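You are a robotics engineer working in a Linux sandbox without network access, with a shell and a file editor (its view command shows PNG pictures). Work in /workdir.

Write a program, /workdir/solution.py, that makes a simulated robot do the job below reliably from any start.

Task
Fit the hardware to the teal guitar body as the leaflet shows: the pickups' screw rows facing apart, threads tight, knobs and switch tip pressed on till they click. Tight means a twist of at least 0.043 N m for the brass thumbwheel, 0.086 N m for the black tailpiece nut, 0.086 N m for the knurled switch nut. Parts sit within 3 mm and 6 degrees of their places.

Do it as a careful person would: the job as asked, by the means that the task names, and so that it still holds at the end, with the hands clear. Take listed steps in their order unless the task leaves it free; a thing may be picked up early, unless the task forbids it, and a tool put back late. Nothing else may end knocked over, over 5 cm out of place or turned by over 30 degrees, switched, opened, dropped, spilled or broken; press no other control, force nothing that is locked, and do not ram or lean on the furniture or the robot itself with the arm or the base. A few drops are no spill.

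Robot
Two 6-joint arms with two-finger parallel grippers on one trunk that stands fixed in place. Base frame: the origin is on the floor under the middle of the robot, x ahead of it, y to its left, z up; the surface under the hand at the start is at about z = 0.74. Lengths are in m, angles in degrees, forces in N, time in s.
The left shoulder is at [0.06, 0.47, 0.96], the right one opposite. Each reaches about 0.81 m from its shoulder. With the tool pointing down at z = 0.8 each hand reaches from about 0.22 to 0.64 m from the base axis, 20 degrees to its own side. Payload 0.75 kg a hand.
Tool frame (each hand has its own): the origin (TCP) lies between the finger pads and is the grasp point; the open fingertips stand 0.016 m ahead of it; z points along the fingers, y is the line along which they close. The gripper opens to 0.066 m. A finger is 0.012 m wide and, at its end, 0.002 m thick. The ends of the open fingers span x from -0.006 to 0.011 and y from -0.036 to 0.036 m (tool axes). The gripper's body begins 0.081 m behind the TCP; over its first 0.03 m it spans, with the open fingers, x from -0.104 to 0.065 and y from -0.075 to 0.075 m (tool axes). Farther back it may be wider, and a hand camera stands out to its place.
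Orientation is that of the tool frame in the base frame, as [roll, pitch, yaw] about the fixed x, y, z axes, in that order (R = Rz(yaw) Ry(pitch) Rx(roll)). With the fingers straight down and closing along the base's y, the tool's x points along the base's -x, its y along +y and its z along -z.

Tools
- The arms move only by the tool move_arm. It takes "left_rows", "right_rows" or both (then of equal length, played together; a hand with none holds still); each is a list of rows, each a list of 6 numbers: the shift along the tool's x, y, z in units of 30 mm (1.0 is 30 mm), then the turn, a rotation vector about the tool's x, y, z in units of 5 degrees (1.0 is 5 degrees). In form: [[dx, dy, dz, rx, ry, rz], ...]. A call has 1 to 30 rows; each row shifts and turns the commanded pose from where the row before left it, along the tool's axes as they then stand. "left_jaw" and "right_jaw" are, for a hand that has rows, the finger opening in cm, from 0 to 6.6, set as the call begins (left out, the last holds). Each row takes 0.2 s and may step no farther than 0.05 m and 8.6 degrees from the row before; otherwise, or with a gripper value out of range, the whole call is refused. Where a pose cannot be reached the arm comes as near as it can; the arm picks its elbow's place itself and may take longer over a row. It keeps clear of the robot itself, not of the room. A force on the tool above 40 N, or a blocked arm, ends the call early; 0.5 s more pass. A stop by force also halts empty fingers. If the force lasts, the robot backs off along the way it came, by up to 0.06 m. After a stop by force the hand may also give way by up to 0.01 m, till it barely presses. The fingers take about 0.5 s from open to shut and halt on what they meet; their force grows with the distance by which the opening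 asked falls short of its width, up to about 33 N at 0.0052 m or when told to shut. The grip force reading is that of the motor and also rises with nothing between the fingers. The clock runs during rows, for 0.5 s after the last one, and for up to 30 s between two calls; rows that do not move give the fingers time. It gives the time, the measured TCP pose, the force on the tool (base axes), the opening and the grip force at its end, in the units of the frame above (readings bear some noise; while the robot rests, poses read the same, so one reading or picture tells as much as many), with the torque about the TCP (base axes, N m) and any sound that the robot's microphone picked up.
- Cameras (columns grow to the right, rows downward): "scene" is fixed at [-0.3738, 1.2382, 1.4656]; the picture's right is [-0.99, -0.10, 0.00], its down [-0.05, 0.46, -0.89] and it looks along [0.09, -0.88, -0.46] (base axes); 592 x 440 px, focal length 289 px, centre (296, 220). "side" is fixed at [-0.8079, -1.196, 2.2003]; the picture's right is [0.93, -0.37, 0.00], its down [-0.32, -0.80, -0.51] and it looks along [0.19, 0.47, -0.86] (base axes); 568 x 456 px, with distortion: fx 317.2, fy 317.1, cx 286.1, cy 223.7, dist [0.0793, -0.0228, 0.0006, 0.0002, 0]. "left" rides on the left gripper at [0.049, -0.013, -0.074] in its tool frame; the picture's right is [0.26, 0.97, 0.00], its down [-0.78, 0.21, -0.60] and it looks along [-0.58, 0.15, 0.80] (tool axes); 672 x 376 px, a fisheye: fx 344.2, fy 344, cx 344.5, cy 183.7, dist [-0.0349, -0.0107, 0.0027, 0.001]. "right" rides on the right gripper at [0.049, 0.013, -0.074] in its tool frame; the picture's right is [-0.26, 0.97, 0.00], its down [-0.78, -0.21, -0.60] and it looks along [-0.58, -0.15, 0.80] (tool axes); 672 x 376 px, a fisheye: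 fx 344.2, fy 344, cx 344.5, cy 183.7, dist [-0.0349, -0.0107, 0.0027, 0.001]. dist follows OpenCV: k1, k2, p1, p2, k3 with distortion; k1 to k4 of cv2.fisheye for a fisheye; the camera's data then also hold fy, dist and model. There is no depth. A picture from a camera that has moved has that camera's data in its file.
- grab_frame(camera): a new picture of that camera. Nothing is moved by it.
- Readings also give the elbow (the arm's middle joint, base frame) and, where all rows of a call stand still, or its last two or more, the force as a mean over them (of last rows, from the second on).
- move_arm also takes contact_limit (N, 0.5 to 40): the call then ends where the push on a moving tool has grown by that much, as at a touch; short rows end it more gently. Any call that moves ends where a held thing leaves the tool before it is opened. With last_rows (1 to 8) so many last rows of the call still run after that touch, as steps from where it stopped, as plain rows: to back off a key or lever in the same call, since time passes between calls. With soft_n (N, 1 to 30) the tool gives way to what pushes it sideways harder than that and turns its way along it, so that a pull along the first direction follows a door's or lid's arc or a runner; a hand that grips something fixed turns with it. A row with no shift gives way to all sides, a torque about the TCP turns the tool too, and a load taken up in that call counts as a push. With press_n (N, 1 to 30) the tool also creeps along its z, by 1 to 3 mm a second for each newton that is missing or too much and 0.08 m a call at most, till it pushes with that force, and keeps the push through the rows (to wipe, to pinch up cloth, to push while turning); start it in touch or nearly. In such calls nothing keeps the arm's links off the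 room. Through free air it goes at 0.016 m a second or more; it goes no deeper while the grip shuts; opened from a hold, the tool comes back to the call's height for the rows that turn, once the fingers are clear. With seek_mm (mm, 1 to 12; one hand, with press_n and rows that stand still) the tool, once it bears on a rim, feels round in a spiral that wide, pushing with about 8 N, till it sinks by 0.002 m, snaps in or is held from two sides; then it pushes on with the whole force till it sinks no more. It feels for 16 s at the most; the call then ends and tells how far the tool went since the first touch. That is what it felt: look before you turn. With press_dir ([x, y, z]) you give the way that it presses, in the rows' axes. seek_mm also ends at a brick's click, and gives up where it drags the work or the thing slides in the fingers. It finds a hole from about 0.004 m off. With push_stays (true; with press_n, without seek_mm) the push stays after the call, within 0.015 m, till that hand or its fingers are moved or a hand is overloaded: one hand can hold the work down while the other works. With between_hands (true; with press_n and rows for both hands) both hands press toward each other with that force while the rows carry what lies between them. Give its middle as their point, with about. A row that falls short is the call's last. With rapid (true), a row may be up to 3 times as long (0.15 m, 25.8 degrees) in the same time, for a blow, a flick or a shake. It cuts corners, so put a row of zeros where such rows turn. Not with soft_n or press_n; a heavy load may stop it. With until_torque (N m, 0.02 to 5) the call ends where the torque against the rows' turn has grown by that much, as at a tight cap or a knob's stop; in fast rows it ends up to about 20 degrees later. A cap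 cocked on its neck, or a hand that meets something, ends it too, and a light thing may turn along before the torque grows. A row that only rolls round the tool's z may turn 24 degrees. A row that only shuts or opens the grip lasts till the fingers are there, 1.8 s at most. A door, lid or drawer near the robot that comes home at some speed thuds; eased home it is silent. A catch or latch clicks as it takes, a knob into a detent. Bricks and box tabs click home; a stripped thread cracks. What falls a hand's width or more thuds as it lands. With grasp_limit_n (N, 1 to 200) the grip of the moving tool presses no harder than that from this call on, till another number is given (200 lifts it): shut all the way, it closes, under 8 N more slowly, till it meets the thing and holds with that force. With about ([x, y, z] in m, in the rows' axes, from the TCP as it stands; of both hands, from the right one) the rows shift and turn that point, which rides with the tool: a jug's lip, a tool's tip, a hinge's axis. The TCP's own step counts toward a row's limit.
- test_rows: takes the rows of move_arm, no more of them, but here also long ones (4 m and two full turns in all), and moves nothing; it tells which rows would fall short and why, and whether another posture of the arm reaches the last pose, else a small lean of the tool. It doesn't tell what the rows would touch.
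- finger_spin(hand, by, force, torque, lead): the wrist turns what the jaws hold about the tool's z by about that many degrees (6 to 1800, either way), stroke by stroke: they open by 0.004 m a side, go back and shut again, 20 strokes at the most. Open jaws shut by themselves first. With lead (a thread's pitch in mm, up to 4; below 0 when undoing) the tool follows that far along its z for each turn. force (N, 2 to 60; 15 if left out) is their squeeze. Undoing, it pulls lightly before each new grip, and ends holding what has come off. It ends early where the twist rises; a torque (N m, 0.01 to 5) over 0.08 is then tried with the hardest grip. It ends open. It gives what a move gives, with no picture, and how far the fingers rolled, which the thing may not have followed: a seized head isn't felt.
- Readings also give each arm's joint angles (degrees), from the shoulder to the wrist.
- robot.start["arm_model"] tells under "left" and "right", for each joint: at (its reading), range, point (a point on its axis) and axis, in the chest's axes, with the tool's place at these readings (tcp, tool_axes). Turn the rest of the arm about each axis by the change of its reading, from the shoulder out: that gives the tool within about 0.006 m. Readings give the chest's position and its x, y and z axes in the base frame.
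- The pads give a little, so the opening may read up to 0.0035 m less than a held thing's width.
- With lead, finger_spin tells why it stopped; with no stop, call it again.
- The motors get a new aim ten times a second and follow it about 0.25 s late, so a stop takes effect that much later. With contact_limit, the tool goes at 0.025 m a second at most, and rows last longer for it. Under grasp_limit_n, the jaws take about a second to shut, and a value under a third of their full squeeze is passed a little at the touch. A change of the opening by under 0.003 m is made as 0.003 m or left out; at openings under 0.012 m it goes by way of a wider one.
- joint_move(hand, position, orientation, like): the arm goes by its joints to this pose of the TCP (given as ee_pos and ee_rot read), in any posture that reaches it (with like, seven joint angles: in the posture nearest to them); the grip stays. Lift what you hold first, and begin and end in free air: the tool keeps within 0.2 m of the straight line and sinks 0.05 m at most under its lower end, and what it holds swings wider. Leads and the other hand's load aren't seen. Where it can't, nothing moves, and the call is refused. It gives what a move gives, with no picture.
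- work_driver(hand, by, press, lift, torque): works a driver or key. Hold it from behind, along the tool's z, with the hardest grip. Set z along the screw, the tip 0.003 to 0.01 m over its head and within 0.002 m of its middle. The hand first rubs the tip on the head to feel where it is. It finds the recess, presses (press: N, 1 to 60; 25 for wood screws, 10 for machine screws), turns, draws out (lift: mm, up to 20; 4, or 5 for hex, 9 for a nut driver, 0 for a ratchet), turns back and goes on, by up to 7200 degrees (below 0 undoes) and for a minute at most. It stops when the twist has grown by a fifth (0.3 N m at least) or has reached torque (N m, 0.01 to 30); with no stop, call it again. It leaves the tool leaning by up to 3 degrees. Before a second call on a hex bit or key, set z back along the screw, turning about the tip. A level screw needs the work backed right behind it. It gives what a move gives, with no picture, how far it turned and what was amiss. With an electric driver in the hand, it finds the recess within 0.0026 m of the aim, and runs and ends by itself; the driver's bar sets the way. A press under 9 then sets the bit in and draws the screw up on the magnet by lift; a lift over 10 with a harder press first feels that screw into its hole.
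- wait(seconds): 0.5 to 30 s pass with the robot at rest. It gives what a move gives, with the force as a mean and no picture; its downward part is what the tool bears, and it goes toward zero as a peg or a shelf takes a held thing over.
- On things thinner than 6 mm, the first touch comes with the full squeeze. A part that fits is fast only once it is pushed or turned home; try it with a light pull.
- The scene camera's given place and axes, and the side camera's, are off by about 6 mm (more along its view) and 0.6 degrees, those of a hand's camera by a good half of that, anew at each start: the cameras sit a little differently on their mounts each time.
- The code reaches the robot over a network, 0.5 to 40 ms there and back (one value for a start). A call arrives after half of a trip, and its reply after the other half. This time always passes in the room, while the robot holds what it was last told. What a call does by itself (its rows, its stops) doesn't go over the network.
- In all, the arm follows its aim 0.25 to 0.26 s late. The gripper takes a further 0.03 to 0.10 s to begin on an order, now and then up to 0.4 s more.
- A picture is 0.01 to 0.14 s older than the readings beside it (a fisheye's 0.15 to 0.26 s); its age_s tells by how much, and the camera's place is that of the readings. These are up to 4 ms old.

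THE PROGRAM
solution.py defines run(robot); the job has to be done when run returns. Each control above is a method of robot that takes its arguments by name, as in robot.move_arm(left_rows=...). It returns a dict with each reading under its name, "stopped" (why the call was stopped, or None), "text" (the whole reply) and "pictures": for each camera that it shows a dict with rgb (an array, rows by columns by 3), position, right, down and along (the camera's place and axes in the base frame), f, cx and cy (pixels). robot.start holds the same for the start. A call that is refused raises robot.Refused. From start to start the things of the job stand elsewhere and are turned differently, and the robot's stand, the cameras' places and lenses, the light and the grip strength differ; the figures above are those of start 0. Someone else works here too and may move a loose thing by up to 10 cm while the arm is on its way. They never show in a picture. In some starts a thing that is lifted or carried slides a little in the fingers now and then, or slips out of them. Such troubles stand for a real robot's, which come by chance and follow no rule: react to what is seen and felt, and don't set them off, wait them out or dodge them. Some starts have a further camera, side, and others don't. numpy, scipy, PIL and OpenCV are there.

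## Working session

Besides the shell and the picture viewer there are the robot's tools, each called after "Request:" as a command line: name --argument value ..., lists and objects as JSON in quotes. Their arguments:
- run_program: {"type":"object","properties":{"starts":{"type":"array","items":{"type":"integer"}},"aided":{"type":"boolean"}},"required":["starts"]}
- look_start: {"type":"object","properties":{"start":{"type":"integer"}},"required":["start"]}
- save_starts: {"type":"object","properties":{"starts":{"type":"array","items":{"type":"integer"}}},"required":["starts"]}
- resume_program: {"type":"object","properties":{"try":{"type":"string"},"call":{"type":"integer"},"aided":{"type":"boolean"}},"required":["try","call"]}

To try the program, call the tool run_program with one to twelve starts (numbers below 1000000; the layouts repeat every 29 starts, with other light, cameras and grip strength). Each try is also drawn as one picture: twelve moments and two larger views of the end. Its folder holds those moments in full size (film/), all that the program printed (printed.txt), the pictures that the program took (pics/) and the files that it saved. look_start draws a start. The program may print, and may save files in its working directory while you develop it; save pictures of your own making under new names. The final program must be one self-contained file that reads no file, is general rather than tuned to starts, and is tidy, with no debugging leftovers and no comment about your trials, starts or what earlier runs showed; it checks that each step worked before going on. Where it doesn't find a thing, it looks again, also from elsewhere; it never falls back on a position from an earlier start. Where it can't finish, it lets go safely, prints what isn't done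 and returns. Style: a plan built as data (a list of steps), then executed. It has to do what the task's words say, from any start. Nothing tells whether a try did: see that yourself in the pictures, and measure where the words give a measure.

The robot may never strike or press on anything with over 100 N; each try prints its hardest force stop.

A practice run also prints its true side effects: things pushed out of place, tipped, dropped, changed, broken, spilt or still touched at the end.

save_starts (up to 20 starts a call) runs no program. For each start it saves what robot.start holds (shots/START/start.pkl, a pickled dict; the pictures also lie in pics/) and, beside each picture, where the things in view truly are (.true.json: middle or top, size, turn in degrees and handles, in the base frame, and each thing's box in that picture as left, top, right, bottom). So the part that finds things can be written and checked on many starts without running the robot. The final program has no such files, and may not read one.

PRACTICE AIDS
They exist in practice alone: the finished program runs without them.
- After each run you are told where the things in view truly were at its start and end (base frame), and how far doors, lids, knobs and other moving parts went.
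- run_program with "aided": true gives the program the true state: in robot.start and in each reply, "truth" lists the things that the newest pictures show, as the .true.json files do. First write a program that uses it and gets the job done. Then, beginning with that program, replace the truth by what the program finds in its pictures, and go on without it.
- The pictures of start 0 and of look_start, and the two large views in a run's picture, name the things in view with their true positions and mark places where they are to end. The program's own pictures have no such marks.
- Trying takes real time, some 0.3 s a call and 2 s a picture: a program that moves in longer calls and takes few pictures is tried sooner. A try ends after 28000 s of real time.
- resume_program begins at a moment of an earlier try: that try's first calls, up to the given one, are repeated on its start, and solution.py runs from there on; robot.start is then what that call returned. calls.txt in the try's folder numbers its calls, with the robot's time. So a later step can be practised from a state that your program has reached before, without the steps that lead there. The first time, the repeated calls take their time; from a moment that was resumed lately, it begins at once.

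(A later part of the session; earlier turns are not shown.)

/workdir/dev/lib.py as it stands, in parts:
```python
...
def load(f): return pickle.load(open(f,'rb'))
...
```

View /workdir/pics/leaf0.png

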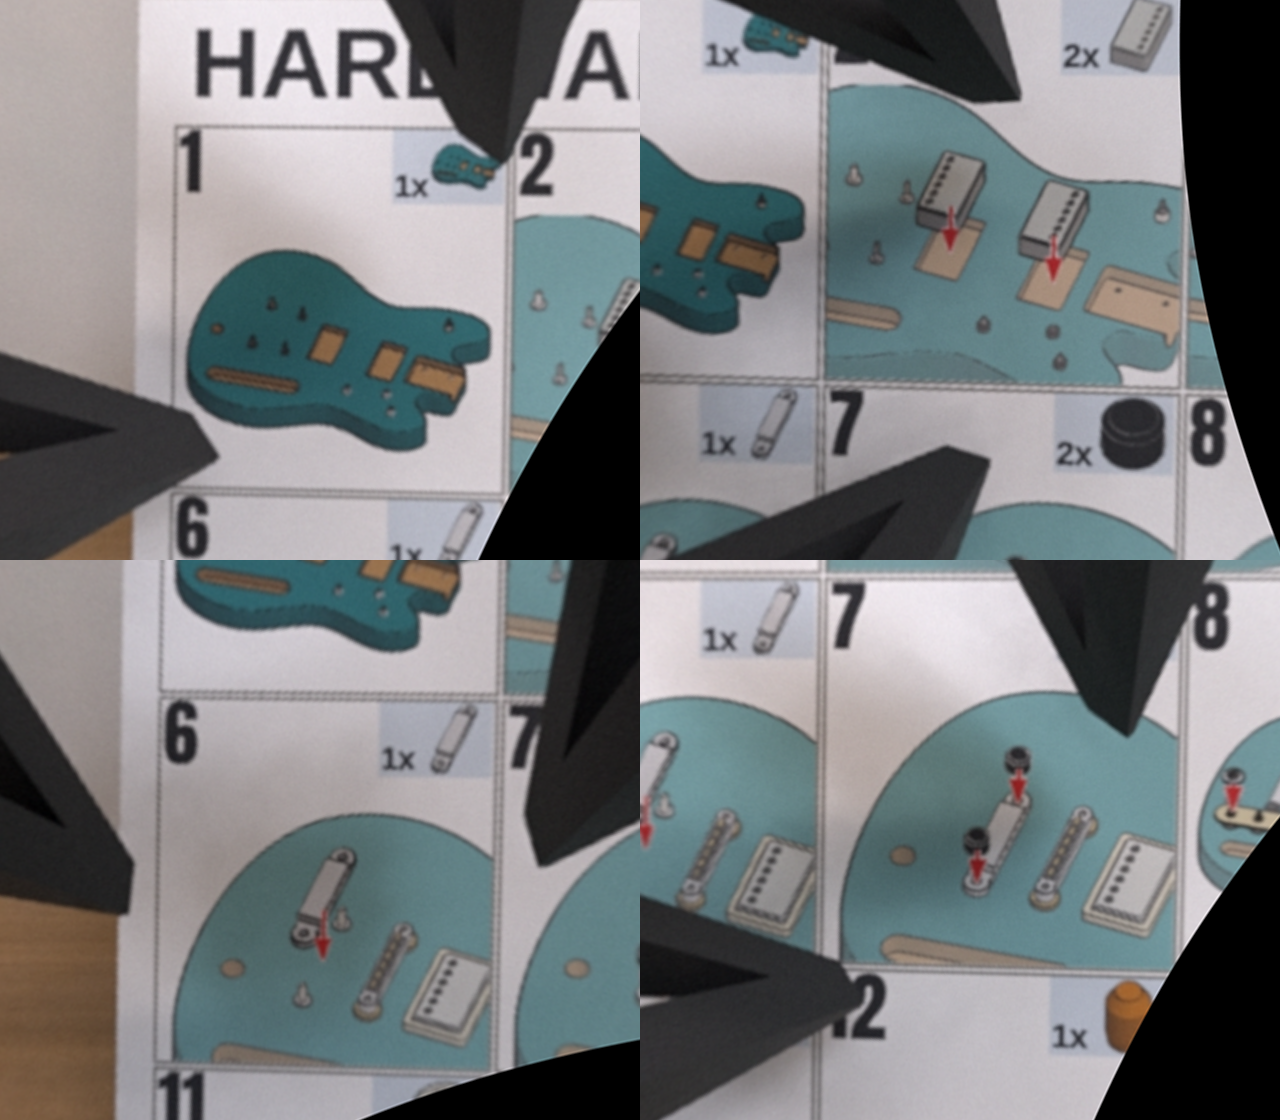

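View /workdir/start0/pics/000_scene.png

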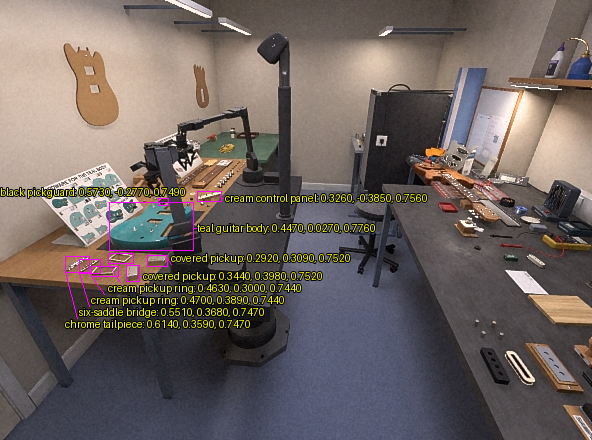

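```bash
cd /workdir; cat runs/018_start0/log.txt | cut -c1-260 | head -150; ls runs/018_start0 | head -30; ls shots | head -40
```

```text
/workdir/runs/018_start0
left True [-0.9  -5.07 -1.03  1.53  0.53 -0.52] 7.4
left True [ 4.5   5.33 -0.81 -0.51  0.75  0.83] 11.4
left True [ 0.4   0.76  0.86 -0.29 -0.18 -1.44] 16.5
left True [-0.91  1.57 -0.76 -0.17 -0.38  1.17] 19.6
left True [-0.73  1.75 -1.83 -0.19 -0.48  0.75] 25.9
left True [-1.16  0.5  -0.08 -0.28  0.09  0.03] 29.6
left True [-0.53 -0.19 -0.95  0.09  0.04 -0.02] 33.4
left True [-0.65  1.37  1.21 -0.03 -0.04 -0.05] 35.9
right True [-1.99  6.15  0.46  2.59 -0.46 -1.92] 43.3
right True [-1.74  0.42  0.52  0.04  0.26 -0.33] 47.8
right True [-0.51  0.43 -0.16 -0.27 -0.13 -0.16] 53.5
right True [ 1.25  0.1   0.58  0.06  0.14 -0.15] 61.0
right True [ 0.49  1.58 -2.27  0.08 -0.05 -0.05] 66.9
right True [-0.84  1.13  0.11 -0.53  0.09 -0.08] 70.8
right True [ 2.7  -0.05  0.55  0.35  0.35  0.02] 75.0
right True [ 0.01  0.34  1.57  0.1   0.15 -0.34] 79.2
[446.3  31. ] -89.45976092804167 [2.17 2.71 1.27 2.1  0.42 1.43 0.52 1.13 1.78 2.21 1.92 1.33 1.47 2.93 1.18 1.58] [-0.97 -0.08 -0.01  1.79  1.54 -1.13  0.4  -0.38 -0.7 ] [ 1.31 -0.01 -0.12 -2.64 -0.7  -0.3  -0.4   0.38 -1.84] [array([1.15, 1.15, 1.09]), array
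control panel 0.76 0.09 0.06 0.05 0.04 0.04 0.02
pickguard 0.76 0.32 0.27 0.27 0.26 0.18 0.16
tailpiece 0.83 0.13 0.10 0.09 0.06 0.05 0.04
pickup ring 0.78 0.78 0.05 0.04 0.04 0.03 0.00
bridge 0.69 0.15 0.11 0.10 0.09 0.09 0.09
pickup 0.82 0.61 0.10 0.09 0.07 0.05 0.02
switch plate 0.84 0.23 0.03 0.01
output jack 0.61 0.10 0.10 0.10 0.09 0.05 0.03
thumbwheel 0.77 0.67 0.22 0.03
switch tip 0.70 0.06 0.06 0.05 0.04
knob 0.77 0.75 0.70 0.62 0.52 0.52 0.10
switch nut 0.70 0.03
tailpiece nut 0.76 0.67 0.15 0.09 0.07 0.05 0.04
missing []
== saved stock call 73
STEP 0 bridge pickup
  leg left last cost 0.7 lean 7 t114 #73 gap 66.0 ff 0 F [-26.  12.  -3.] 
    inspect p36 pickup [ 0.5 -1.2 -2.1  0.1  0.2 -0.7] 160/192
      steer [ 0.61  0.82 -0.12]
      steer [ 0.14 -0.18 -0.13]
    at [-0.07 -0.21  0.14 -0.13 -0.05  0.17] t147 #78 gap 54.0 ff 0 F [-4.  5. -0.] 
    shut [-0.13 -1.49 -0.03  0.03 -0.27 -0.03] t148 #79 gap 37.2 ff 33 F [-1. -2.  2.] 
    body [-0.13  0.07 -0.28  0.08 -0.08  0.03] 110 113
    in hand p37 pickup [ 0.6 -0.3 -2.5  0.1  1.3 -0.5] 129/172
      steer [0.39 0.03 0.74]
    over [-0.02 -0.49 14.73 -0.21  0.1  -0.09] t156 #83 gap 37.2 ff 33 F [ 15. -21.  -2.] 
      steer [-0.84  0.38 -0.29]
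    in [ 0.15  0.61  7.7  -0.43  0.48 -0.11] t156 #84 gap 37.2 ff 33 F [ 13. -16.  -3.] 
      steer [-0.03  0.39  1.32]
      steer [-0.01  0.3   1.41]
    down [-0.29 -0.59  1.39 -1.16  1.14 -0.07] t158 #86 gap 37.2 ff 33 F [-12.  14.   4.] 
    body [-0.16 -0.15  0.09  0.09 -0.01  0.  ] 139 143
    released p38 pickup [-0.5  0.7  2.   2.   1.6 -0.3] 167/192
  truth [([-8.0, 1.0, 0.0], [-12, 12], 90.0, 0)]
== saved 0 call 90
STEP 1 neck pickup
  leg left relay cost 3.7 lean 0 t162 #90 gap 66.0 ff 0 F [ 15. -18.  -4.] 
    inspect p39 pickup [-0.7 -1.2 -1.   0.2  0.1 -0.1] 161/192
      steer [-0.72 -0.03  0.07]
    at [ 0.33 -0.64 -0.07 -0.55 -0.52  0.07] t172 #94 gap 54.0 ff 0 F [ 3. -2.  5.] 
    shut [ 0.55 -0.63  0.13 -0.55 -0.52  0.07] t174 #95 gap 37.2 ff 34 F [-0. -1.  7.] 
    body [-0.2   0.07 -0.14  0.01  0.01 -0.1 ] 28 32
    in hand p40 pickup [-0.   0.4 -1.1  0.4  0.  -0. ] 135/175
      steer [-0.38  1.21 -0.03]
    body [ 0.1  -0.16 -0.06 -0.01  0.03  0.18] 41 46
    released p41 pickup [-1.8  1.8  0.   1.1  0.3 -0.4] 129/192
  leg right last cost 0.6 lean 7 t101 #103 gap 66.0 ff 0 F [11.  3. -0.] 
    body [-0.98  1.02 -0.79  0.09  0.08 -0.07] 185 191
    inspect p42 pickup [-1.8 -0.1  2.6 -0.3 -0.2  0. ] 140/192
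      steer [-0.4   1.1   0.38]
      steer [-0.63 -0.72 -1.33]
      steer [ 0.28  0.06 -0.14]
    at [-0.17 -0.21  0.17  0.04 -0.18 -0.33] t200 #110 gap 54.0 ff 0 F [-13. -21.   1.] 
    shut [-0.78 -0.42  0.13  0.04 -0.28 -0.34] t202 #111 gap 37.2 ff 33 F [-2. -3.  3.] 
    body [ 1.33 -0.88 -0.02 -0.01 -0.   -0.02] 39 39
    in hand p43 pickup [ 0.6  0.4 -0.5 -0.   1.9  0.8] 135/173
      steer [-0.23  0.62 -1.07]
      steer [-0.33  0.51 -0.97]
      steer [-0.55  0.44 -0.66]
      steer [-0.63  0.42 -0.66]
    over [-0.66 -0.45 13.39  0.32  0.44 -0.1 ] t211 #118 gap 37.2 ff 33 F [16. 18. -6.] 
      steer [-1.44  0.03  0.35]
      steer [-1.46  0.25 -0.46]
    in [-0.9  -1.08  7.66  0.69  1.15  0.09] t213 #120 gap 37.2 ff 32 F [ 4.  9. -0.] 
      steer [0.49 0.81 2.67]
      steer [0.47 0.91 2.57]
    down [-2.11  1.27  2.82  1.46  2.15  0.22] t214 #122 gap 37.2 ff 33 F [ 5.  8. 11.] 
    body [ 0.74 -0.29  0.43 -0.02 -0.03 -0.04] 60 62
    released p44 pickup [-0.6  1.9 -0.1 -0.7  0.1  0.5] 162/192
  truth [([-8.0, 1.0, 0.0], [-12, 12], 90.0, 0), ([85.0, 1.0, 0.0], [-12, 12], -90.0, 0)]
== saved 1 call 126
STEP 2 pickup ring
  leg left last cost 0.6 lean 7 t191 #126 gap 66.0 ff 0 F [12. -2. -1.] 
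    inspect p45 pickup ring [-0.3 -0.8  0.2  0.   0.2 -0.1] 234/234
      steer [0.69 0.34 0.12]
    at [-0.66  0.42 -0.04  0.01  0.01 -0.38] t228 #131 gap 66.0 ff 0 F [-10.   4.   4.] 
    shut [-2.06  0.31  0.24  0.01 -0.09 -0.38] t229 #132 gap 48.2 ff 33 F [-7.  2.  4.] 
    body [-0.81  0.06 -0.11 -0.02 -0.02  0.12] 59 64
    in hand p46 pickup ring [-1.  -0.   0.1  0.1 -0.   0.3] 184/199
      steer [ 1.12 -0.26  0.86]
      steer [ 0.54 -0.76  0.88]
      steer [-0.58  0.22 -0.99]
      steer [ 0.11 -0.37  0.49]
    over [ 0.42  0.05 14.5  -0.18 -0.1   0.38] t239 #139 gap 48.2 ff 33 F [-15.  18.  -1.] 
      steer [0.17 0.47 0.16]
    in [-0.35  0.15  8.17 -0.07 -0.29  0.29] t240 #140 gap 48.2 ff 33 F [ 7. -9.  3.] 
      steer [0.3  0.   1.36]
      steer [ 0.41 -0.09  1.35]
    down [ 0.25  0.46  1.35  0.14 -0.37  0.6 ] t242 #142 gap 48.2 ff 33 F [-15.  18.   3.] 
    body [ 0.04 -0.04  0.48  0.06  0.03 -0.01] 114 118
    released p47 pickup ring [ 0.4  0.   0.9 -0.  -0.1  0.5] 108/108
  truth [([-8.0, 1.0, 4.0], [0, 8], -89.0, 0)]
== saved 2 call 146
STEP 3 pickup ring
  leg left last cost 9.8 lean 35 t246 #146 gap 66.0 ff 0 F [ 15. -20.  -2.] 
    inspect p48 pickup ring [-0.  -0.6 -1.  -0.1 -0.   0.1] 231/234
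      steer [-0.52 -0.43 -1.2 ]
      steer [ 0.17  0.38 -0.49]
    at [-0.48  0.34  0.27 -0.17  0.65  0.22] t254 #151 gap 66.0 ff 0 F [-21.   2.   3.] 
    shut [-0.86  0.79  0.15 -0.28  0.54  0.39] t256 #152 gap 48.0 ff 33 F [4. 0. 4.] 
    body [-0.   -0.15 -0.06 -0.01  0.02  0.01] 32 33
    in hand p49 pickup ring [-0.  -0.  -0.1  0.4 -0.4 -0.3] 155/171
      steer [-0.06  1.38 -1.7 ]
      steer [-0.04  1.27 -1.4 ]
      steer [ 0.06  1.28 -0.7 ]
      steer [ 0.72 -1.11  2.54]
    over [-1.35 -0.83 16.71 -0.46  0.7  -0.12] t271 #160 gap 48.0 ff 33 F [-4. 11.  1.] 
      steer [ 1.49 -1.11  2.97]
      steer [-0.11  0.45 -0.89]
    in [ 0.24 -0.09  7.37 -0.72  0.76 -0.01] t273 #162 gap 48.0 ff 32 F [  8. -18.  -1.] 
      steer [0.22 0.6  0.56]
    down [ 0.12 -0.53  0.99 -1.18  1.23 -0.41] t274 #163 gap 48.0 ff 32 F [  8. -19.   4.] 
    body [-0.57 -0.1   0.05  0.05  0.04  0.03] 88 90
    released p50 pickup ring [-0.2 -0.5  0.9 -0.   0.1 -0.6] 105/118
  truth [([-8.0, 1.0, 4.0], [0, 8], -89.0, 0), ([85.0, 1.0, 4.0], [0, 8], 89.0, 0)]
== saved 3 call 167
STEP 7 tailpiece
  leg left last cost 0.2 lean 0 t278 #167 gap 66.0 ff 0 F [ 11. -24.  -4.] 
    inspect p51 tailpiece [ 0.4 -0.7  0.7 -0.  -0.  -0.2] 84/86
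      steer [-1.18  0.74 -1.93]
      steer [0.32 0.03 0.79]
      steer [ 0.72 -0.06  0.68]
    at [ 0.07  0.72 -0.68  0.27 -0.03 -0.32] t287 #173 gap 32.0 ff 0 F [ 9. -2.  3.] 
    shut [ 0.34  0.47  0.13  0.17 -0.12 -0.33] t289 #174 gap 17.4 ff 33 F [20. -4.  6.] 
    body [ 0.59  1.39  0.19  0.03 -0.12  0.13] 73 73
    in hand p52 tailpiece [-0.1  0.1  0.   0.   0.3  0.3] 56/60
      steer [-0.49  0.58 -1.17]
      steer [ 0.1  -0.32 -1.15]
      steer [ 0.49 -0.14  0.06]
      steer [0.28 0.06 0.27]
    over [-0.28  0.12 19.29 -0.5   0.66 -0.24] t301 #181 gap 17.4 ff 34 F [-8.  7. -1.] 
      steer [-0.76  0.41 -0.98]
001l.pkl
002l.pkl
003l.pkl
004l.pkl
005l.pkl
006l.pkl
007l.pkl
008l.pkl
009l.pkl
010r.pkl
011r.pkl
012r.pkl
013r.pkl
014r.pkl
015r.pkl
016r.pkl
017r.pkl
018r.pkl
019r.pkl
020r.pkl
021r.pkl
022r.pkl
023r.pkl
024r.pkl
025r.pkl
026r.pkl
027r.pkl
028r.pkl
029l.pkl
030l.pkl
0
1
10
11
12
13
14
15
16
17
18
19
2
20
21
22
23
24
25
26
27
28
29
3
30
31
4
5
6
7
8
9
```

View /workdir/pics/leaf1.png

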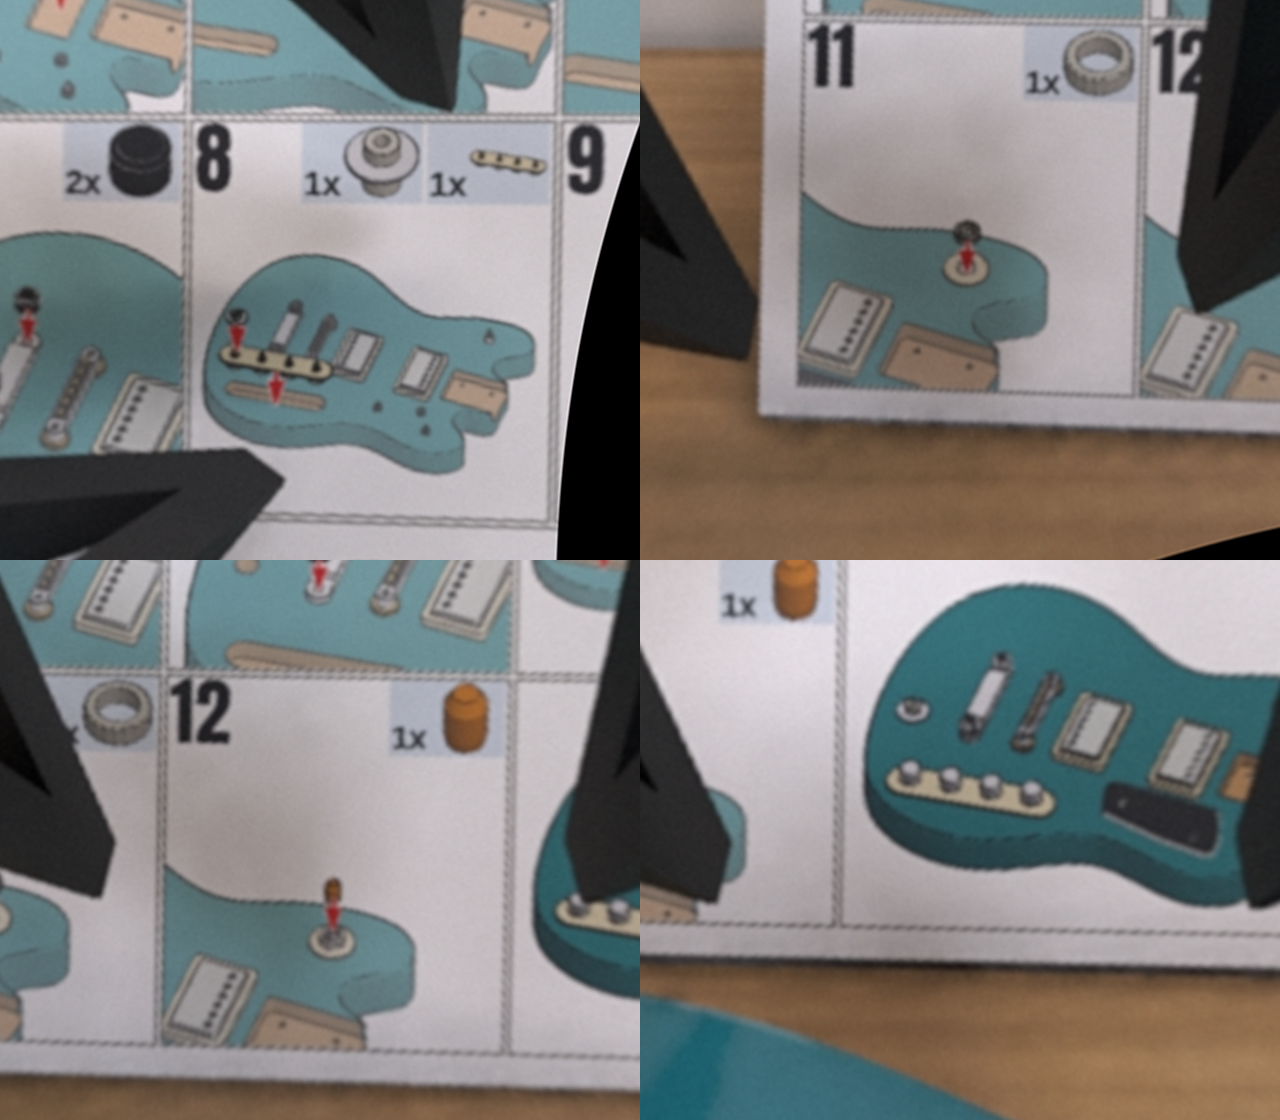

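View /workdir/pics/leaf2.png

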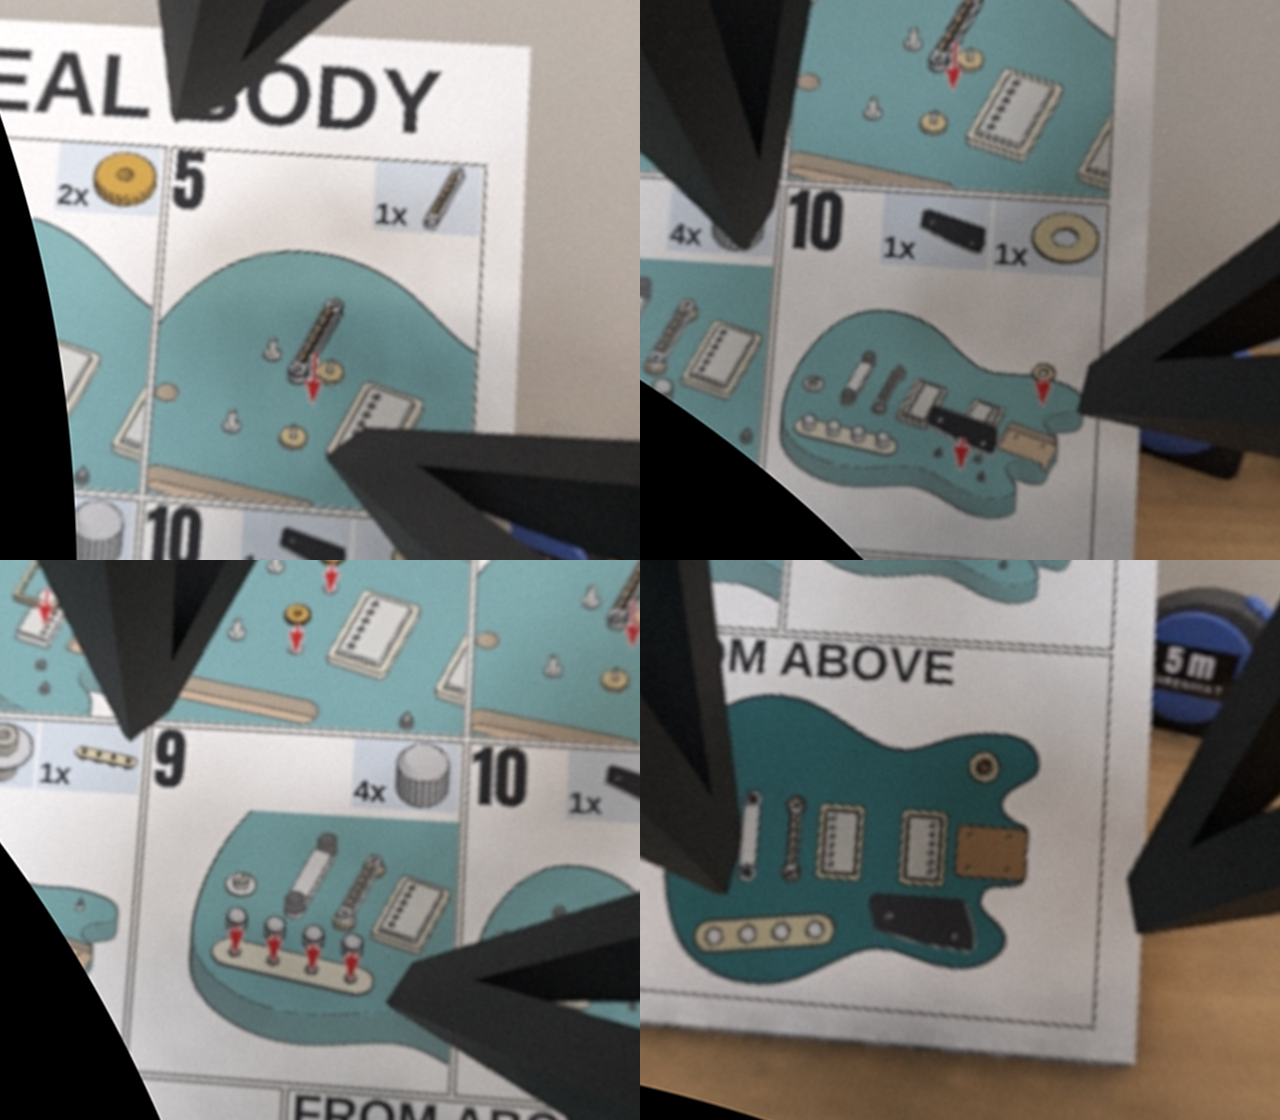

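```bash
cd /workdir; python3 - <<'E'
import json,glob
seen={}
for f in sorted(glob.glob('shots/0/pics/*.true.json')):
    d=json.load(open(f))
    L=d if isinstance(d,list) else d.get('things',d)
    for t in L:
        k=(t['name'],tuple(t['centre']))
        if k not in seen:
            seen[k]=1;print({a:b for a,b in t.items() if a not in('box',)})
E
cat runs/018_start0/printed.txt | tail -40 | cut -c1-300; ls runs/018_start0 | grep -v pkl | grep -v fit; cat dev/x4.py
```

```text
{'name': 'teal guitar body', 'centre': [0.447, 0.027, 0.776], 'size': [0.415, 0.322, 0.066], 'yaw': -90.0, 'tilt': 0, 'foot_top_z': [0.743, 0.809]}
{'name': 'covered pickup', 'centre': [0.292, 0.309, 0.752], 'size': [0.038, 0.07, 0.024], 'yaw': 105.0, 'tilt': 0, 'foot_top_z': [0.74, 0.764]}
{'name': 'cream pickup ring', 'centre': [0.463, 0.3, 0.744], 'size': [0.049, 0.081, 0.008], 'yaw': -97.0, 'tilt': 0, 'foot_top_z': [0.74, 0.748]}
{'name': 'covered pickup', 'centre': [0.344, 0.398, 0.752], 'size': [0.038, 0.07, 0.024], 'yaw': 30.0, 'tilt': 0, 'foot_top_z': [0.74, 0.764]}
{'name': 'cream pickup ring', 'centre': [0.47, 0.389, 0.744], 'size': [0.049, 0.081, 0.008], 'yaw': -80.0, 'tilt': 0, 'foot_top_z': [0.74, 0.748]}
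{'name': 'six-saddle bridge', 'centre': [0.551, 0.368, 0.747], 'size': [0.014, 0.088, 0.014], 'yaw': -11.0, 'tilt': 0, 'foot_top_z': [0.74, 0.754]}
{'name': 'chrome tailpiece', 'centre': [0.614, 0.359, 0.747], 'size': [0.019, 0.101, 0.014], 'yaw': 169.0, 'tilt': 0, 'foot_top_z': [0.74, 0.754]}
{'name': 'cream control panel', 'centre': [0.326, -0.385, 0.756], 'size': [0.158, 0.034, 0.032], 'yaw': 45.0, 'tilt': 0, 'foot_top_z': [0.74, 0.772]}
{'name': 'output jack', 'centre': [0.644, -0.309, 0.753], 'size': [0.03, 0.03, 0.026], 'yaw': -110.0, 'tilt': 0, 'foot_top_z': [0.74, 0.766]}
{'name': 'round switch plate', 'centre': [0.46, -0.433, 0.741], 'size': [0.034, 0.034, 0.002], 'yaw': -93.0, 'tilt': 0, 'foot_top_z': [0.74, 0.742]}
{'name': 'black pickguard', 'centre': [0.573, -0.277, 0.749], 'size': [0.118, 0.055, 0.003], 'yaw': -90.0, 'tilt': 0, 'foot_top_z': [0.748, 0.751]}
{'name': 'black tailpiece nut', 'centre': [0.424, -0.337, 0.747], 'size': [0.018, 0.018, 0.014], 'yaw': -110.0, 'tilt': 0, 'foot_top_z': [0.74, 0.753]}
{'name': 'brass thumbwheel', 'centre': [0.509, -0.347, 0.744], 'size': [0.021, 0.021, 0.008], 'yaw': -87.0, 'tilt': 0, 'foot_top_z': [0.74, 0.748]}
{'name': 'black tailpiece nut', 'centre': [0.687, -0.363, 0.747], 'size': [0.018, 0.018, 0.014], 'yaw': 33.0, 'tilt': 0, 'foot_top_z': [0.74, 0.753]}
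{'name': 'chrome dome knob', 'centre': [0.41, -0.264, 0.75], 'size': [0.019, 0.019, 0.019], 'yaw': 108.0, 'tilt': 0, 'foot_top_z': [0.74, 0.759]}
{'name': 'chrome dome knob', 'centre': [0.624, -0.443, 0.75], 'size': [0.019, 0.019, 0.019], 'yaw': -29.0, 'tilt': 0, 'foot_top_z': [0.74, 0.759]}
calls.txt
film
film.png
log.txt
pics
printed.txt
solution.py
state_0.pk
state_1.pk
state_10.pk
state_11.pk
state_16.pk
state_17.pk
state_2.pk
state_3.pk
state_7.pk
state_stock.pk
def run(robot):
    s=Fitter(Counted(robot));L,R=s.arms;rng=np.random.default_rng(1);D=[]
    for a,p,hd,lean in[(R,(541,-123,830),0,0),(R,(340,-20,830),40,0),(L,(484,85,830),0,0),(L,(410,130,830),-50,0),(R,(560,-60,830),0,18)]:
        s.take_turn(a);tw=bearing(np.array(p)-a.shoulder);T=a.within_reach(tool_pose(p,tw+hd,lean,tw));a.travel(raised(T,15),rest=1);a.move(T,step=6);seq=[]
        def rec(c):seq.append(dict(cmd=c,aim=a.aim.copy(),q=a.joints.copy(),reading=a.reading.copy(),tq=a.torques(),t=a.reply['t']))
        rec(None)
        for i in range(22):
            G=shift(*rng.normal(0,[.8,.8,1.5]))@T if i%3==0 else G
            w=a.miss(G);aim0=a.aim.copy();sent=[];old=a.send
            def spy(aims,**k):sent.append(aims[-1]);return old(aims,**k)
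            a.send=spy;a.steer(w);del a.send
            rec(a.forward(sent[0])[:3,3]-a.forward(aim0)[:3,3]);seq[-1]['way']=w;log(a.name,i,w.round(2),a.miss(G).round(2))
        D.append((a.name,seq))
    pickle.dump(D,open('steer.pkl','wb'))
    a=R;T=tool_pose((400,-350,800),0);a.travel(T,rest=1)
    for k in(dict(press_n=5),dict(press_n=12),dict(press_n=5,seek_mm=2)):
        r=robot.move_arm(right_rows=[[0]*6]*15,right_jaw=0,**k);a.read(r);log(k,r['text'].split('right_ee_pos')[1],a.torques())
        for j in range(2):r=robot.move_arm(right_rows=[[0]*6]*3);a.read(r);log(a.tool[:3,3],a.torques(),a.slack(a.joints))
```

```bash
cd /workdir; grep -rhoi "[^;]*commanded pose[^;]*" runs/*/log.txt runs/*/printed.txt | sed 's/[0-9.]\+/N/g' | cut -c1-330 | sort | uniq -c | sort -rn | head; grep -rhoi "stopped[^;]\{0,200\}" runs/*/log.txt runs/*/printed.txt | sed 's/[0-9.]\+/N/g' | cut -c1-250| sort | uniq -c | sort -rn | head; ls runs/01[2-6]_start0/*.txt; sed -n '/^def run/,$p' runs/013_start0/solution.py | cut -c1-220
```

```text
      3  the commanded pose is now the measured one
      1 stopped: the grip shut on nothing
      1 stopped': None, 't': N, 'left_ee_pos': [N, N, N], 'left_ee_rot': [-N, N, N], 'left_contact_force': [-N, N, -N], 'left_moment': [-N, -N, -N], 'left_finger_gap': N
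      1 stopped', 'text', 'taken', 'truth', 'pictures'])
      1 stopped"]:
      1 stopped in row N (right hand): it sank and bears again, or is held from two sides
      1 stopped in row N (left hand): it sank and bears again, or is held from two sides
runs/012_start0/calls.txt
runs/012_start0/log.txt
runs/012_start0/printed.txt
runs/013_start0/calls.txt
runs/013_start0/log.txt
runs/013_start0/printed.txt
runs/015_start0/calls.txt
runs/015_start0/log.txt
runs/015_start0/printed.txt
runs/016_start0/calls.txt
runs/016_start0/log.txt
runs/016_start0/printed.txt
def run(robot):
    (L,R),body=resume(robot);a=L;D=[]
    a.move(within(a,[420,90,860],0));a.move(within(a,[420,90,840],0));a.aim=a.joints-a.slack(a.joints)[0]+a.sense*a.slack(a.joints)[1]
    def rec(tag):D.append((tag,a.aim.copy(),a.joints.copy(),a.reading.copy(),{k:v for k,v in a.reply.items() if k.startswith('left') or k=='t'}))
    a.send([a.joints-a.slack(a.joints)[0]]*2);rec('c')
    def jm(q):
        T=a.forward(q);a.aim=q
        try:a.read(robot.joint_move(hand='left',position=(T[:3,3]/1000).tolist(),orientation=Rotation.from_matrix(T[:3,:3]).as_euler('xyz',degrees=True).tolist(),like=np.insert(q,2,0).tolist()))
        except robot.Refused as e:log('refused',e)
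    for st_,n in(([0,0,0,0,.06,0],20),([0,0,0,.06,0,0],14),([.15,0,0,0,0,0],20),([0,.15,0,0,0,0],14),([0,0,.5,0,0,0],22)):
        for sg in(1,-1):
            for i in range(n):a.send([a.backward(a.forward(a.aim)@nudge(np.array(st_)*sg))[0]]);rec(str(st_))
        a.send([a.joints-a.slack(a.joints)[0]]*2);rec('c')
    for j,s,n in((4,.08,10),(3,.08,8),(1,.25,10)):
        for sg in(1,-1):
            for i in range(n):jm(a.aim+np.eye(6)[j]*s*sg);rec(f'jm{j+1}')
    log(a.reply['text'])
    pickle.dump(D,open('D.pkl','wb'))
```

```bash
cd /workdir; tail -n +150 runs/018_start0/log.txt | cut -c1-330; cat runs/013_start0/log.txt runs/013_start0/printed.txt 2>/dev/null| cut -c1-260 | tail -50
```

```text
      steer [-0.76  0.41 -0.98]
    in [-0.53 -0.77 12.02 -0.07  0.29 -0.3 ] t302 #182 gap 17.4 ff 32 F [ 8. -6.  3.] 
      steer [-0.51  0.45  0.63]
    down [-0.61 -0.56  0.64 -0.16  0.4  -0.36] t303 #183 gap 17.4 ff 34 F [-5.  4.  5.] 
    body [ 0.17 -0.42  0.46 -0.04  0.01  0.  ] 76 80
    released p53 tailpiece [-0.7 -1.2  1.2 -0.8  0.5 -0. ] 59/85
  truth [([-112.0, 0.0, 9.0], [2, 16], -90.0, 0)]
== saved 7 call 187
STEP 10 output jack
TROUBLE no arm can bring the output jack to its place
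== saved 10 call 191
STEP 11 control panel
TROUBLE no arm can bring the control panel to its place
== saved 11 call 195
STEP 16 pickguard
  leg right last cost 0.4 lean 0 t319 #195 gap 66.0 ff 0 F [ 1.  1. -7.] 
    inspect p54 pickguard [-0.8 -0.7 -1.   0.5 -0.  -0.2] 219/241
      steer [-0.9  -0.08  0.27]
    at [ 0.07  0.9  -0.27  0.96 -0.45 -0.22] t328 #200 gap 66.0 ff 0 F [5. 1. 4.] 
    shut [-0.12  1.1   0.23  0.96 -0.45 -0.22] t330 #201 gap 51.4 ff 33 F [-5. -1.  7.] 
    body [-0.33 -0.34  0.05 -0.04  0.05 -0.26] 150 164
    in hand p55 pickguard [ 0.7 -0.2 -1.1 -0.5  0.2  0.4] 222/266
      steer [-1.2   0.01  0.22]
      steer [ 0.01  0.11 -0.48]
    over [ 0.16  0.05 10.4   0.65 -0.36  0.47] t338 #206 gap 51.4 ff 34 F [-11. -12.   2.] 
      steer [0.4  0.13 0.3 ]
    in [-0.18  0.1   5.14  0.95 -0.56  0.48] t339 #207 gap 51.4 ff 33 F [-10. -11.   3.] 
      steer [0.6  0.42 1.34]
      steer [0.7  0.53 1.35]
    down [-0.61 -0.42  1.27  0.43  0.02  0.54] t341 #209 gap 51.4 ff 33 F [5. 4. 8.] 
    body [ 0.84 -0.36  0.37 -0.07  0.   -0.04] 156 172
    released p56 pickguard [-0.3 -0.6  0.8  0.7 -0.9  0.7] 210/241
  truth [([88.0, -81.0, 8.0], [7, 10], -89.0, 0)]
== saved 16 call 213
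STEP 17 switch plate
TROUBLE no arm can bring the switch plate to its place
== saved 17 call 217
t: 265.4
left_ee_pos: [0.4218, 0.0902, 0.8298]
left_ee_rot: [177.9, 0.3, 133.0]
left_contact_force: [5.0, -3.7, -5.9]
left_moment: [-0.32, -0.17, -0.01]
left_finger_gap: 0.066
left_finger_force: 0.0
left_joint angles: [47.2, 42.2, 0.0, 69.9, -2.2, 67.7, 1.0]
left_elbow: [0.227, 0.2901, 1.1419]
right_ee_pos: [0.3233, -0.4201, 0.9324]
right_ee_rot: [178.3, -1.5, 177.6]
right_contact_force: [-0.8, -0.2, -0.5]
right_moment: [-0.02, 0.0, 0.02]
right_finger_gap: 0.066
right_finger_force: 0.0
right_joint angles: [9.2, -10.6, 0.0, 127.1, 2.2, 64.7, 10.7]
right_elbow: [0.063, -0.469, 1.266]
chest position: [-0.0, -0.0001, 0.96]
chest axes: [[1.0, 0.0, 0.0], [0.0, 1.0, 0.0], [0.0, 0.0, 1.0]]
```

```bash
cd /workdir; for r in 015_start0 016_start0; do sed -n '/^def run/,$p' runs/$r/solution.py | cut -c1-260; cut -c1-240 runs/$r/log.txt | tail -42; done; grep -rh -B1 -A3 "commanded pose is now" runs/*/log.txt | cut -c1-400
```

```text
def run(robot):
    (L,R),body=resume(robot);a=L;S=body@POSTS[1]
    a.set_jaw(29);p=snap(a,'rel');T,_=see(a,WHEEL,raised(S,8),(1,1,6,.2,.2,.1),p=p);log(tr(p,'wheel'))
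    G=pose(T[:3,3]+[0,0,18.0],a.tool[:3,:3]);G[:2,3]=S[:2,3]
    for i in range(3):a.steer(G[:3,3]-a.tool[:3,3]);log('steer',(a.tool[:3,3]-G[:3,3]).round(2),st(a))
    for k in range(9):
        roll(a,150,jaw=29);w=G[:3,3]-a.tool[:3,3];log(k,'back',-w.round(2),a.torques().round(2),st(a))
        if np.linalg.norm(w*[1,1,.6])>.8:a.steer(w);log('  steer',(a.tool[:3,3]-G[:3,3]).round(2))
        roll(a,-150,jaw=0,pre=5,rest=2,grasp_limit_n=12,free=False);log('  turned',(a.tool[:3,3]-G[:3,3]).round(2),a.torques().round(2),a.joints[5].round(1),st(a),a.reply['text'].split('chest axes')[1][70:])
        a.set_jaw(29,2);p=snap(a,'spun');T,_=see(a,WHEEL,T,(1,1,4,.2,.2,.1),p=p);log('  ',tr(p,'wheel'),(T[:3,3]-S[:3,3]).round(2));G[2,3]=max(T[2,3],TOP)+18
  see thumbwheel [ 1.52  1.6  -4.61 -0.04  0.04  0.  ] 63 88
[([0.411, 0.088, 0.797], -48.0, 0)]
steer [ 1.19 -0.01  1.01] t183 gap 28.8 ff 0 F [2.7, -3.7, 4.1]
steer [-0.89  0.18 -0.68] t184 gap 28.8 ff 0 F [4.1, -4.1, 3.2]
steer [-0.62 -0.13 -0.26] t185 gap 28.8 ff 0 F [-12.4, 14.4, 1.3]
0 back [ 0.47  0.17 -0.54] [-0.68  1.56 -0.43  0.08 -0.15  0.02] t187 gap 28.8 ff 0 F [-5.0, 3.7, 1.3]
def run(robot):
    (L,R),body=resume(robot);a=L;S=body@POSTS[1]
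    a.set_jaw(29);p=snap(a,'rel');T,_=see(a,WHEEL,raised(S,8),(.1,.1,6,.05,.05,.1),p=p);log(tr(p,'wheel'))
    G=pose(T[:3,3]+[0,0,18.0],a.tool[:3,:3]);G[:2,3]=S[:2,3]
    for i in range(3):a.steer(G[:3,3]-a.tool[:3,3]);log('steer',(a.tool[:3,3]-G[:3,3]).round(2),st(a))
    for k in range(9):
        roll(a,150,jaw=29);w=G[:3,3]-a.tool[:3,3];log(k,'back',-w.round(2),a.torques().round(2),st(a))
        if np.linalg.norm(w*[1,1,.6])>.8:a.steer(w);log('  steer',(a.tool[:3,3]-G[:3,3]).round(2))
        roll(a,-150,jaw=0,pre=5,rest=2,grasp_limit_n=12,free=False);log('  turned',(a.tool[:3,3]-G[:3,3]).round(2),a.torques().round(2),a.joints[5].round(1),st(a),a.reply['text'].split('chest axes')[1][70:])
        a.set_jaw(29,2);p=snap(a,'spun');T,_=see(a,WHEEL,T,(.3,.3,4,.05,.05,.1),p=p);log('  ',tr(p,'wheel'),(T[:3,3]-S[:3,3]).round(2));G[2,3]=max(T[2,3],TOP)+18
  see thumbwheel [ 0.34 -0.3  -1.72  0.    0.    0.  ] 58 93
   [([0.411, 0.088, 0.797], 5.0, 0)] [-0.19 -0.31  5.03]
1 back [ 1.57 -2.32  2.84] [-0.26  2.18 -0.36  0.06  0.14  0.06] t198 gap 28.8 ff 0 F [-6.1, 6.3, 1.6]
  steer [0.23 0.04 0.66]
  turned [ 0.37 -0.23 -1.68] [ 0.1  -0.04  1.25 -0.09 -0.31 -0.08] -149.4 t204 gap 18.8 ff 9 F [9.4, -10.1, 0.9] 
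  see thumbwheel [ 0.08 -0.06 -0.27 -0.    0.   -0.  ] 60 95
   [([0.41, 0.088, 0.796], 50.0, 0)] [-0.25 -0.39  4.75]
2 back [-0.29  1.84 -1.26] [ 0.1  -0.11  0.23  0.06 -0.11  0.01] t209 gap 28.8 ff 0 F [2.6, -2.6, -1.1]
  steer [-1.37  0.74 -1.17]
  turned [ 0.95 -0.62  0.21] [0.52 1.79 0.9  0.08 0.31 0.  ] -149.8 t216 gap 19.2 ff 9 F [-8.6, 10.7, 0.2] 
  see thumbwheel [-0.06 -0.05 -1.09  0.    0.   -0.  ] 58 95
   [([0.41, 0.088, 0.795], 96.0, 0)] [-0.3  -0.33  3.67]
3 back [-0.72 -2.94  1.82] [-0.12  0.93  0.19  0.09 -0.27  0.03] t220 gap 29.2 ff 0 F [0.1, -0.4, 0.9]
  steer [ 0.34  0.13 -0.07]
  turned [-0.13 -0.26 -1.39] [-0.21  0.91  0.41 -0.03  0.03 -0.09] -149.4 t227 gap 20.0 ff 10 F [1.6, -2.3, -0.6] 
  see thumbwheel [-0.11 -0.2  -0.4   0.    0.   -0.  ] 50 96
   [([0.41, 0.088, 0.795], 152.0, 0)] [-0.5  -0.22  3.26]
4 back [ 0.73  1.94 -0.78] [ 0.29  0.03 -0.36 -0.07  0.29  0.01] t231 gap 29.2 ff 0 F [-0.8, 1.8, -2.1]
  steer [-0.64  0.04 -0.38]
  turned [ 0.05 -0.34  0.01] [ 0.37  2.23  2.26 -0.03 -0.47 -0.05] -149.6 t237 gap 19.0 ff 10 F [7.1, -8.0, 5.0] 
  see thumbwheel [-0.11 -0.03 -0.84 -0.    0.   -0.  ] 55 95
   [([0.41, 0.088, 0.794], -131.0, 0)] [-0.53 -0.11  2.42]
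5 back [ 0.05 -1.02  1.14] [ 0.37  1.19 -0.58 -0.09 -0.2  -0.04] t242 gap 28.8 ff 0 F [-3.3, 4.7, 0.7]
  steer [ 0.55 -0.61  1.13]
  turned [-0.04 -0.04 -0.45] [-0.14  0.4   0.48 -0.08 -0.14 -0.08] -149.9 t248 gap 20.0 ff 10 F [2.9, -4.5, -1.3] 
  see thumbwheel [ 0.13  0.02 -0.83  0.    0.   -0.  ] 48 95
   [([0.41, 0.088, 0.793], -73.0, 0)] [-0.52 -0.24  1.59]
6 back [0.13 1.25 0.39] [ 0.3   0.9  -1.01 -0.09  0.35 -0.03] t253 gap 29.2 ff 0 F [-5.7, 7.2, -1.2]
  steer [-0.75  0.35  0.09]
  turned [-1.62  0.36 -2.04] [-0.09  1.59 -0.16  0.09  0.49  0.01] -149.7 t259 gap 19.0 ff 10 F [-7.8, 9.9, -0.2] 
  see thumbwheel [-0.13 -0.54 -0.77  0.   -0.   -0.  ] 50 98
   [([0.41, 0.088, 0.793], 4.0, 0)] [-1.06 -0.11  0.82]
7 back [-1.71  0.35 -1.26] [0.42 0.03 0.29 0.08 0.13 0.04] t264 gap 29.0 ff 0 F [2.5, -1.5, -1.4]
  steer [ 0.16  1.54 -1.15]
  turned [ 3.72 -0.78  0.68] [ 0.07  0.61  0.04 -0.14 -0.18 -0.18] -149.4 t271 gap 18.6 ff 12 F [3.7, -2.6, 0.6] 
  see thumbwheel [-0.98 -0.43  0.25  0.   -0.    0.  ] 52 93
   [([0.409, 0.089, 0.793], -48.0, 0)] [-1.49  0.86  1.07]
8 back [2.18 0.58 0.07] [ 0.05  1.04  0.95  0.05 -0.36  0.04] t275 gap 28.6 ff 0 F [3.6, -3.8, 1.7]
  steer [0.46 0.34 0.11]
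  turned [-9.4  -5.16  1.52] [ 0.1   1.2   0.09 -0.09  0.31 -0.  ] -12.8 t280 gap 0.0 ff 19 F [-1.8, 2.4, 0.0] n row 13 (left hand): the held thing left the tool; the commanded pose is now the measured one
  see thumbwheel [ 0.27  0.03 11.65 -0.    0.    0.  ] 15 23
   [([0.413, 0.087, 0.793], 0.0, 0)] [-1.46  0.59 12.72]
  steer [0.46 0.34 0.11]
  turned [-9.4  -5.16  1.52] [ 0.1   1.2   0.09 -0.09  0.31 -0.  ] -12.8 t280 gap 0.0 ff 19 F [-1.8, 2.4, 0.0] n row 13 (left hand): the held thing left the tool; the commanded pose is now the measured one
  see thumbwheel [ 0.27  0.03 11.65 -0.    0.    0.  ] 15 23
   [([0.413, 0.087, 0.793], 0.0, 0)] [-1.46  0.59 12.72]
--
    in [ 1.4   2.21 16.92  1.2  -0.72  0.21] t262 #153 gap 17.5 ff 23 F [ 8. -9.  6.] 
    seek [-0.16 -0.73  0.85  2.43 -1.46  0.25] t271 #155 gap 17.5 ff 23 F [-0.  0.  1.] stopped in row 2 (left hand): it sank and bears again, or is held from two sides; the commanded pose is now the measured one
      steer [ 3.2  -2.02 13.52]
    down [ 2.01  3.58 13.48  1.15 -0.02 -0.17] t272 #156 gap 17.5 ff 23 F [-24.  21.  -3.] 
    body [ 1.36  0.86 -0.17  0.04  0.04 -0.84] 69 86
--
    in [-0.11  1.47  9.09  1.23  0.13 -0.32] t336 #196 gap 30.4 ff 22 F [16. 13.  4.] 
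    seek [ 0.31  3.7   6.37  1.81  0.03 -0.59] t345 #198 gap 30.6 ff 23 F [-4. -3.  3.] stopped in row 2 (right hand): it sank and bears again, or is held from two sides; the commanded pose is now the measured one
      steer [ 5.62  5.1  25.65]
    down [-0.86  8.02 25.7   1.6   0.09 -0.55] t346 #199 gap 30.6 ff 23 F [-12. -11.  -2.] 
    body [ 1.02 -0.35  0.13 -0.    0.02  0.58] 44 48
```

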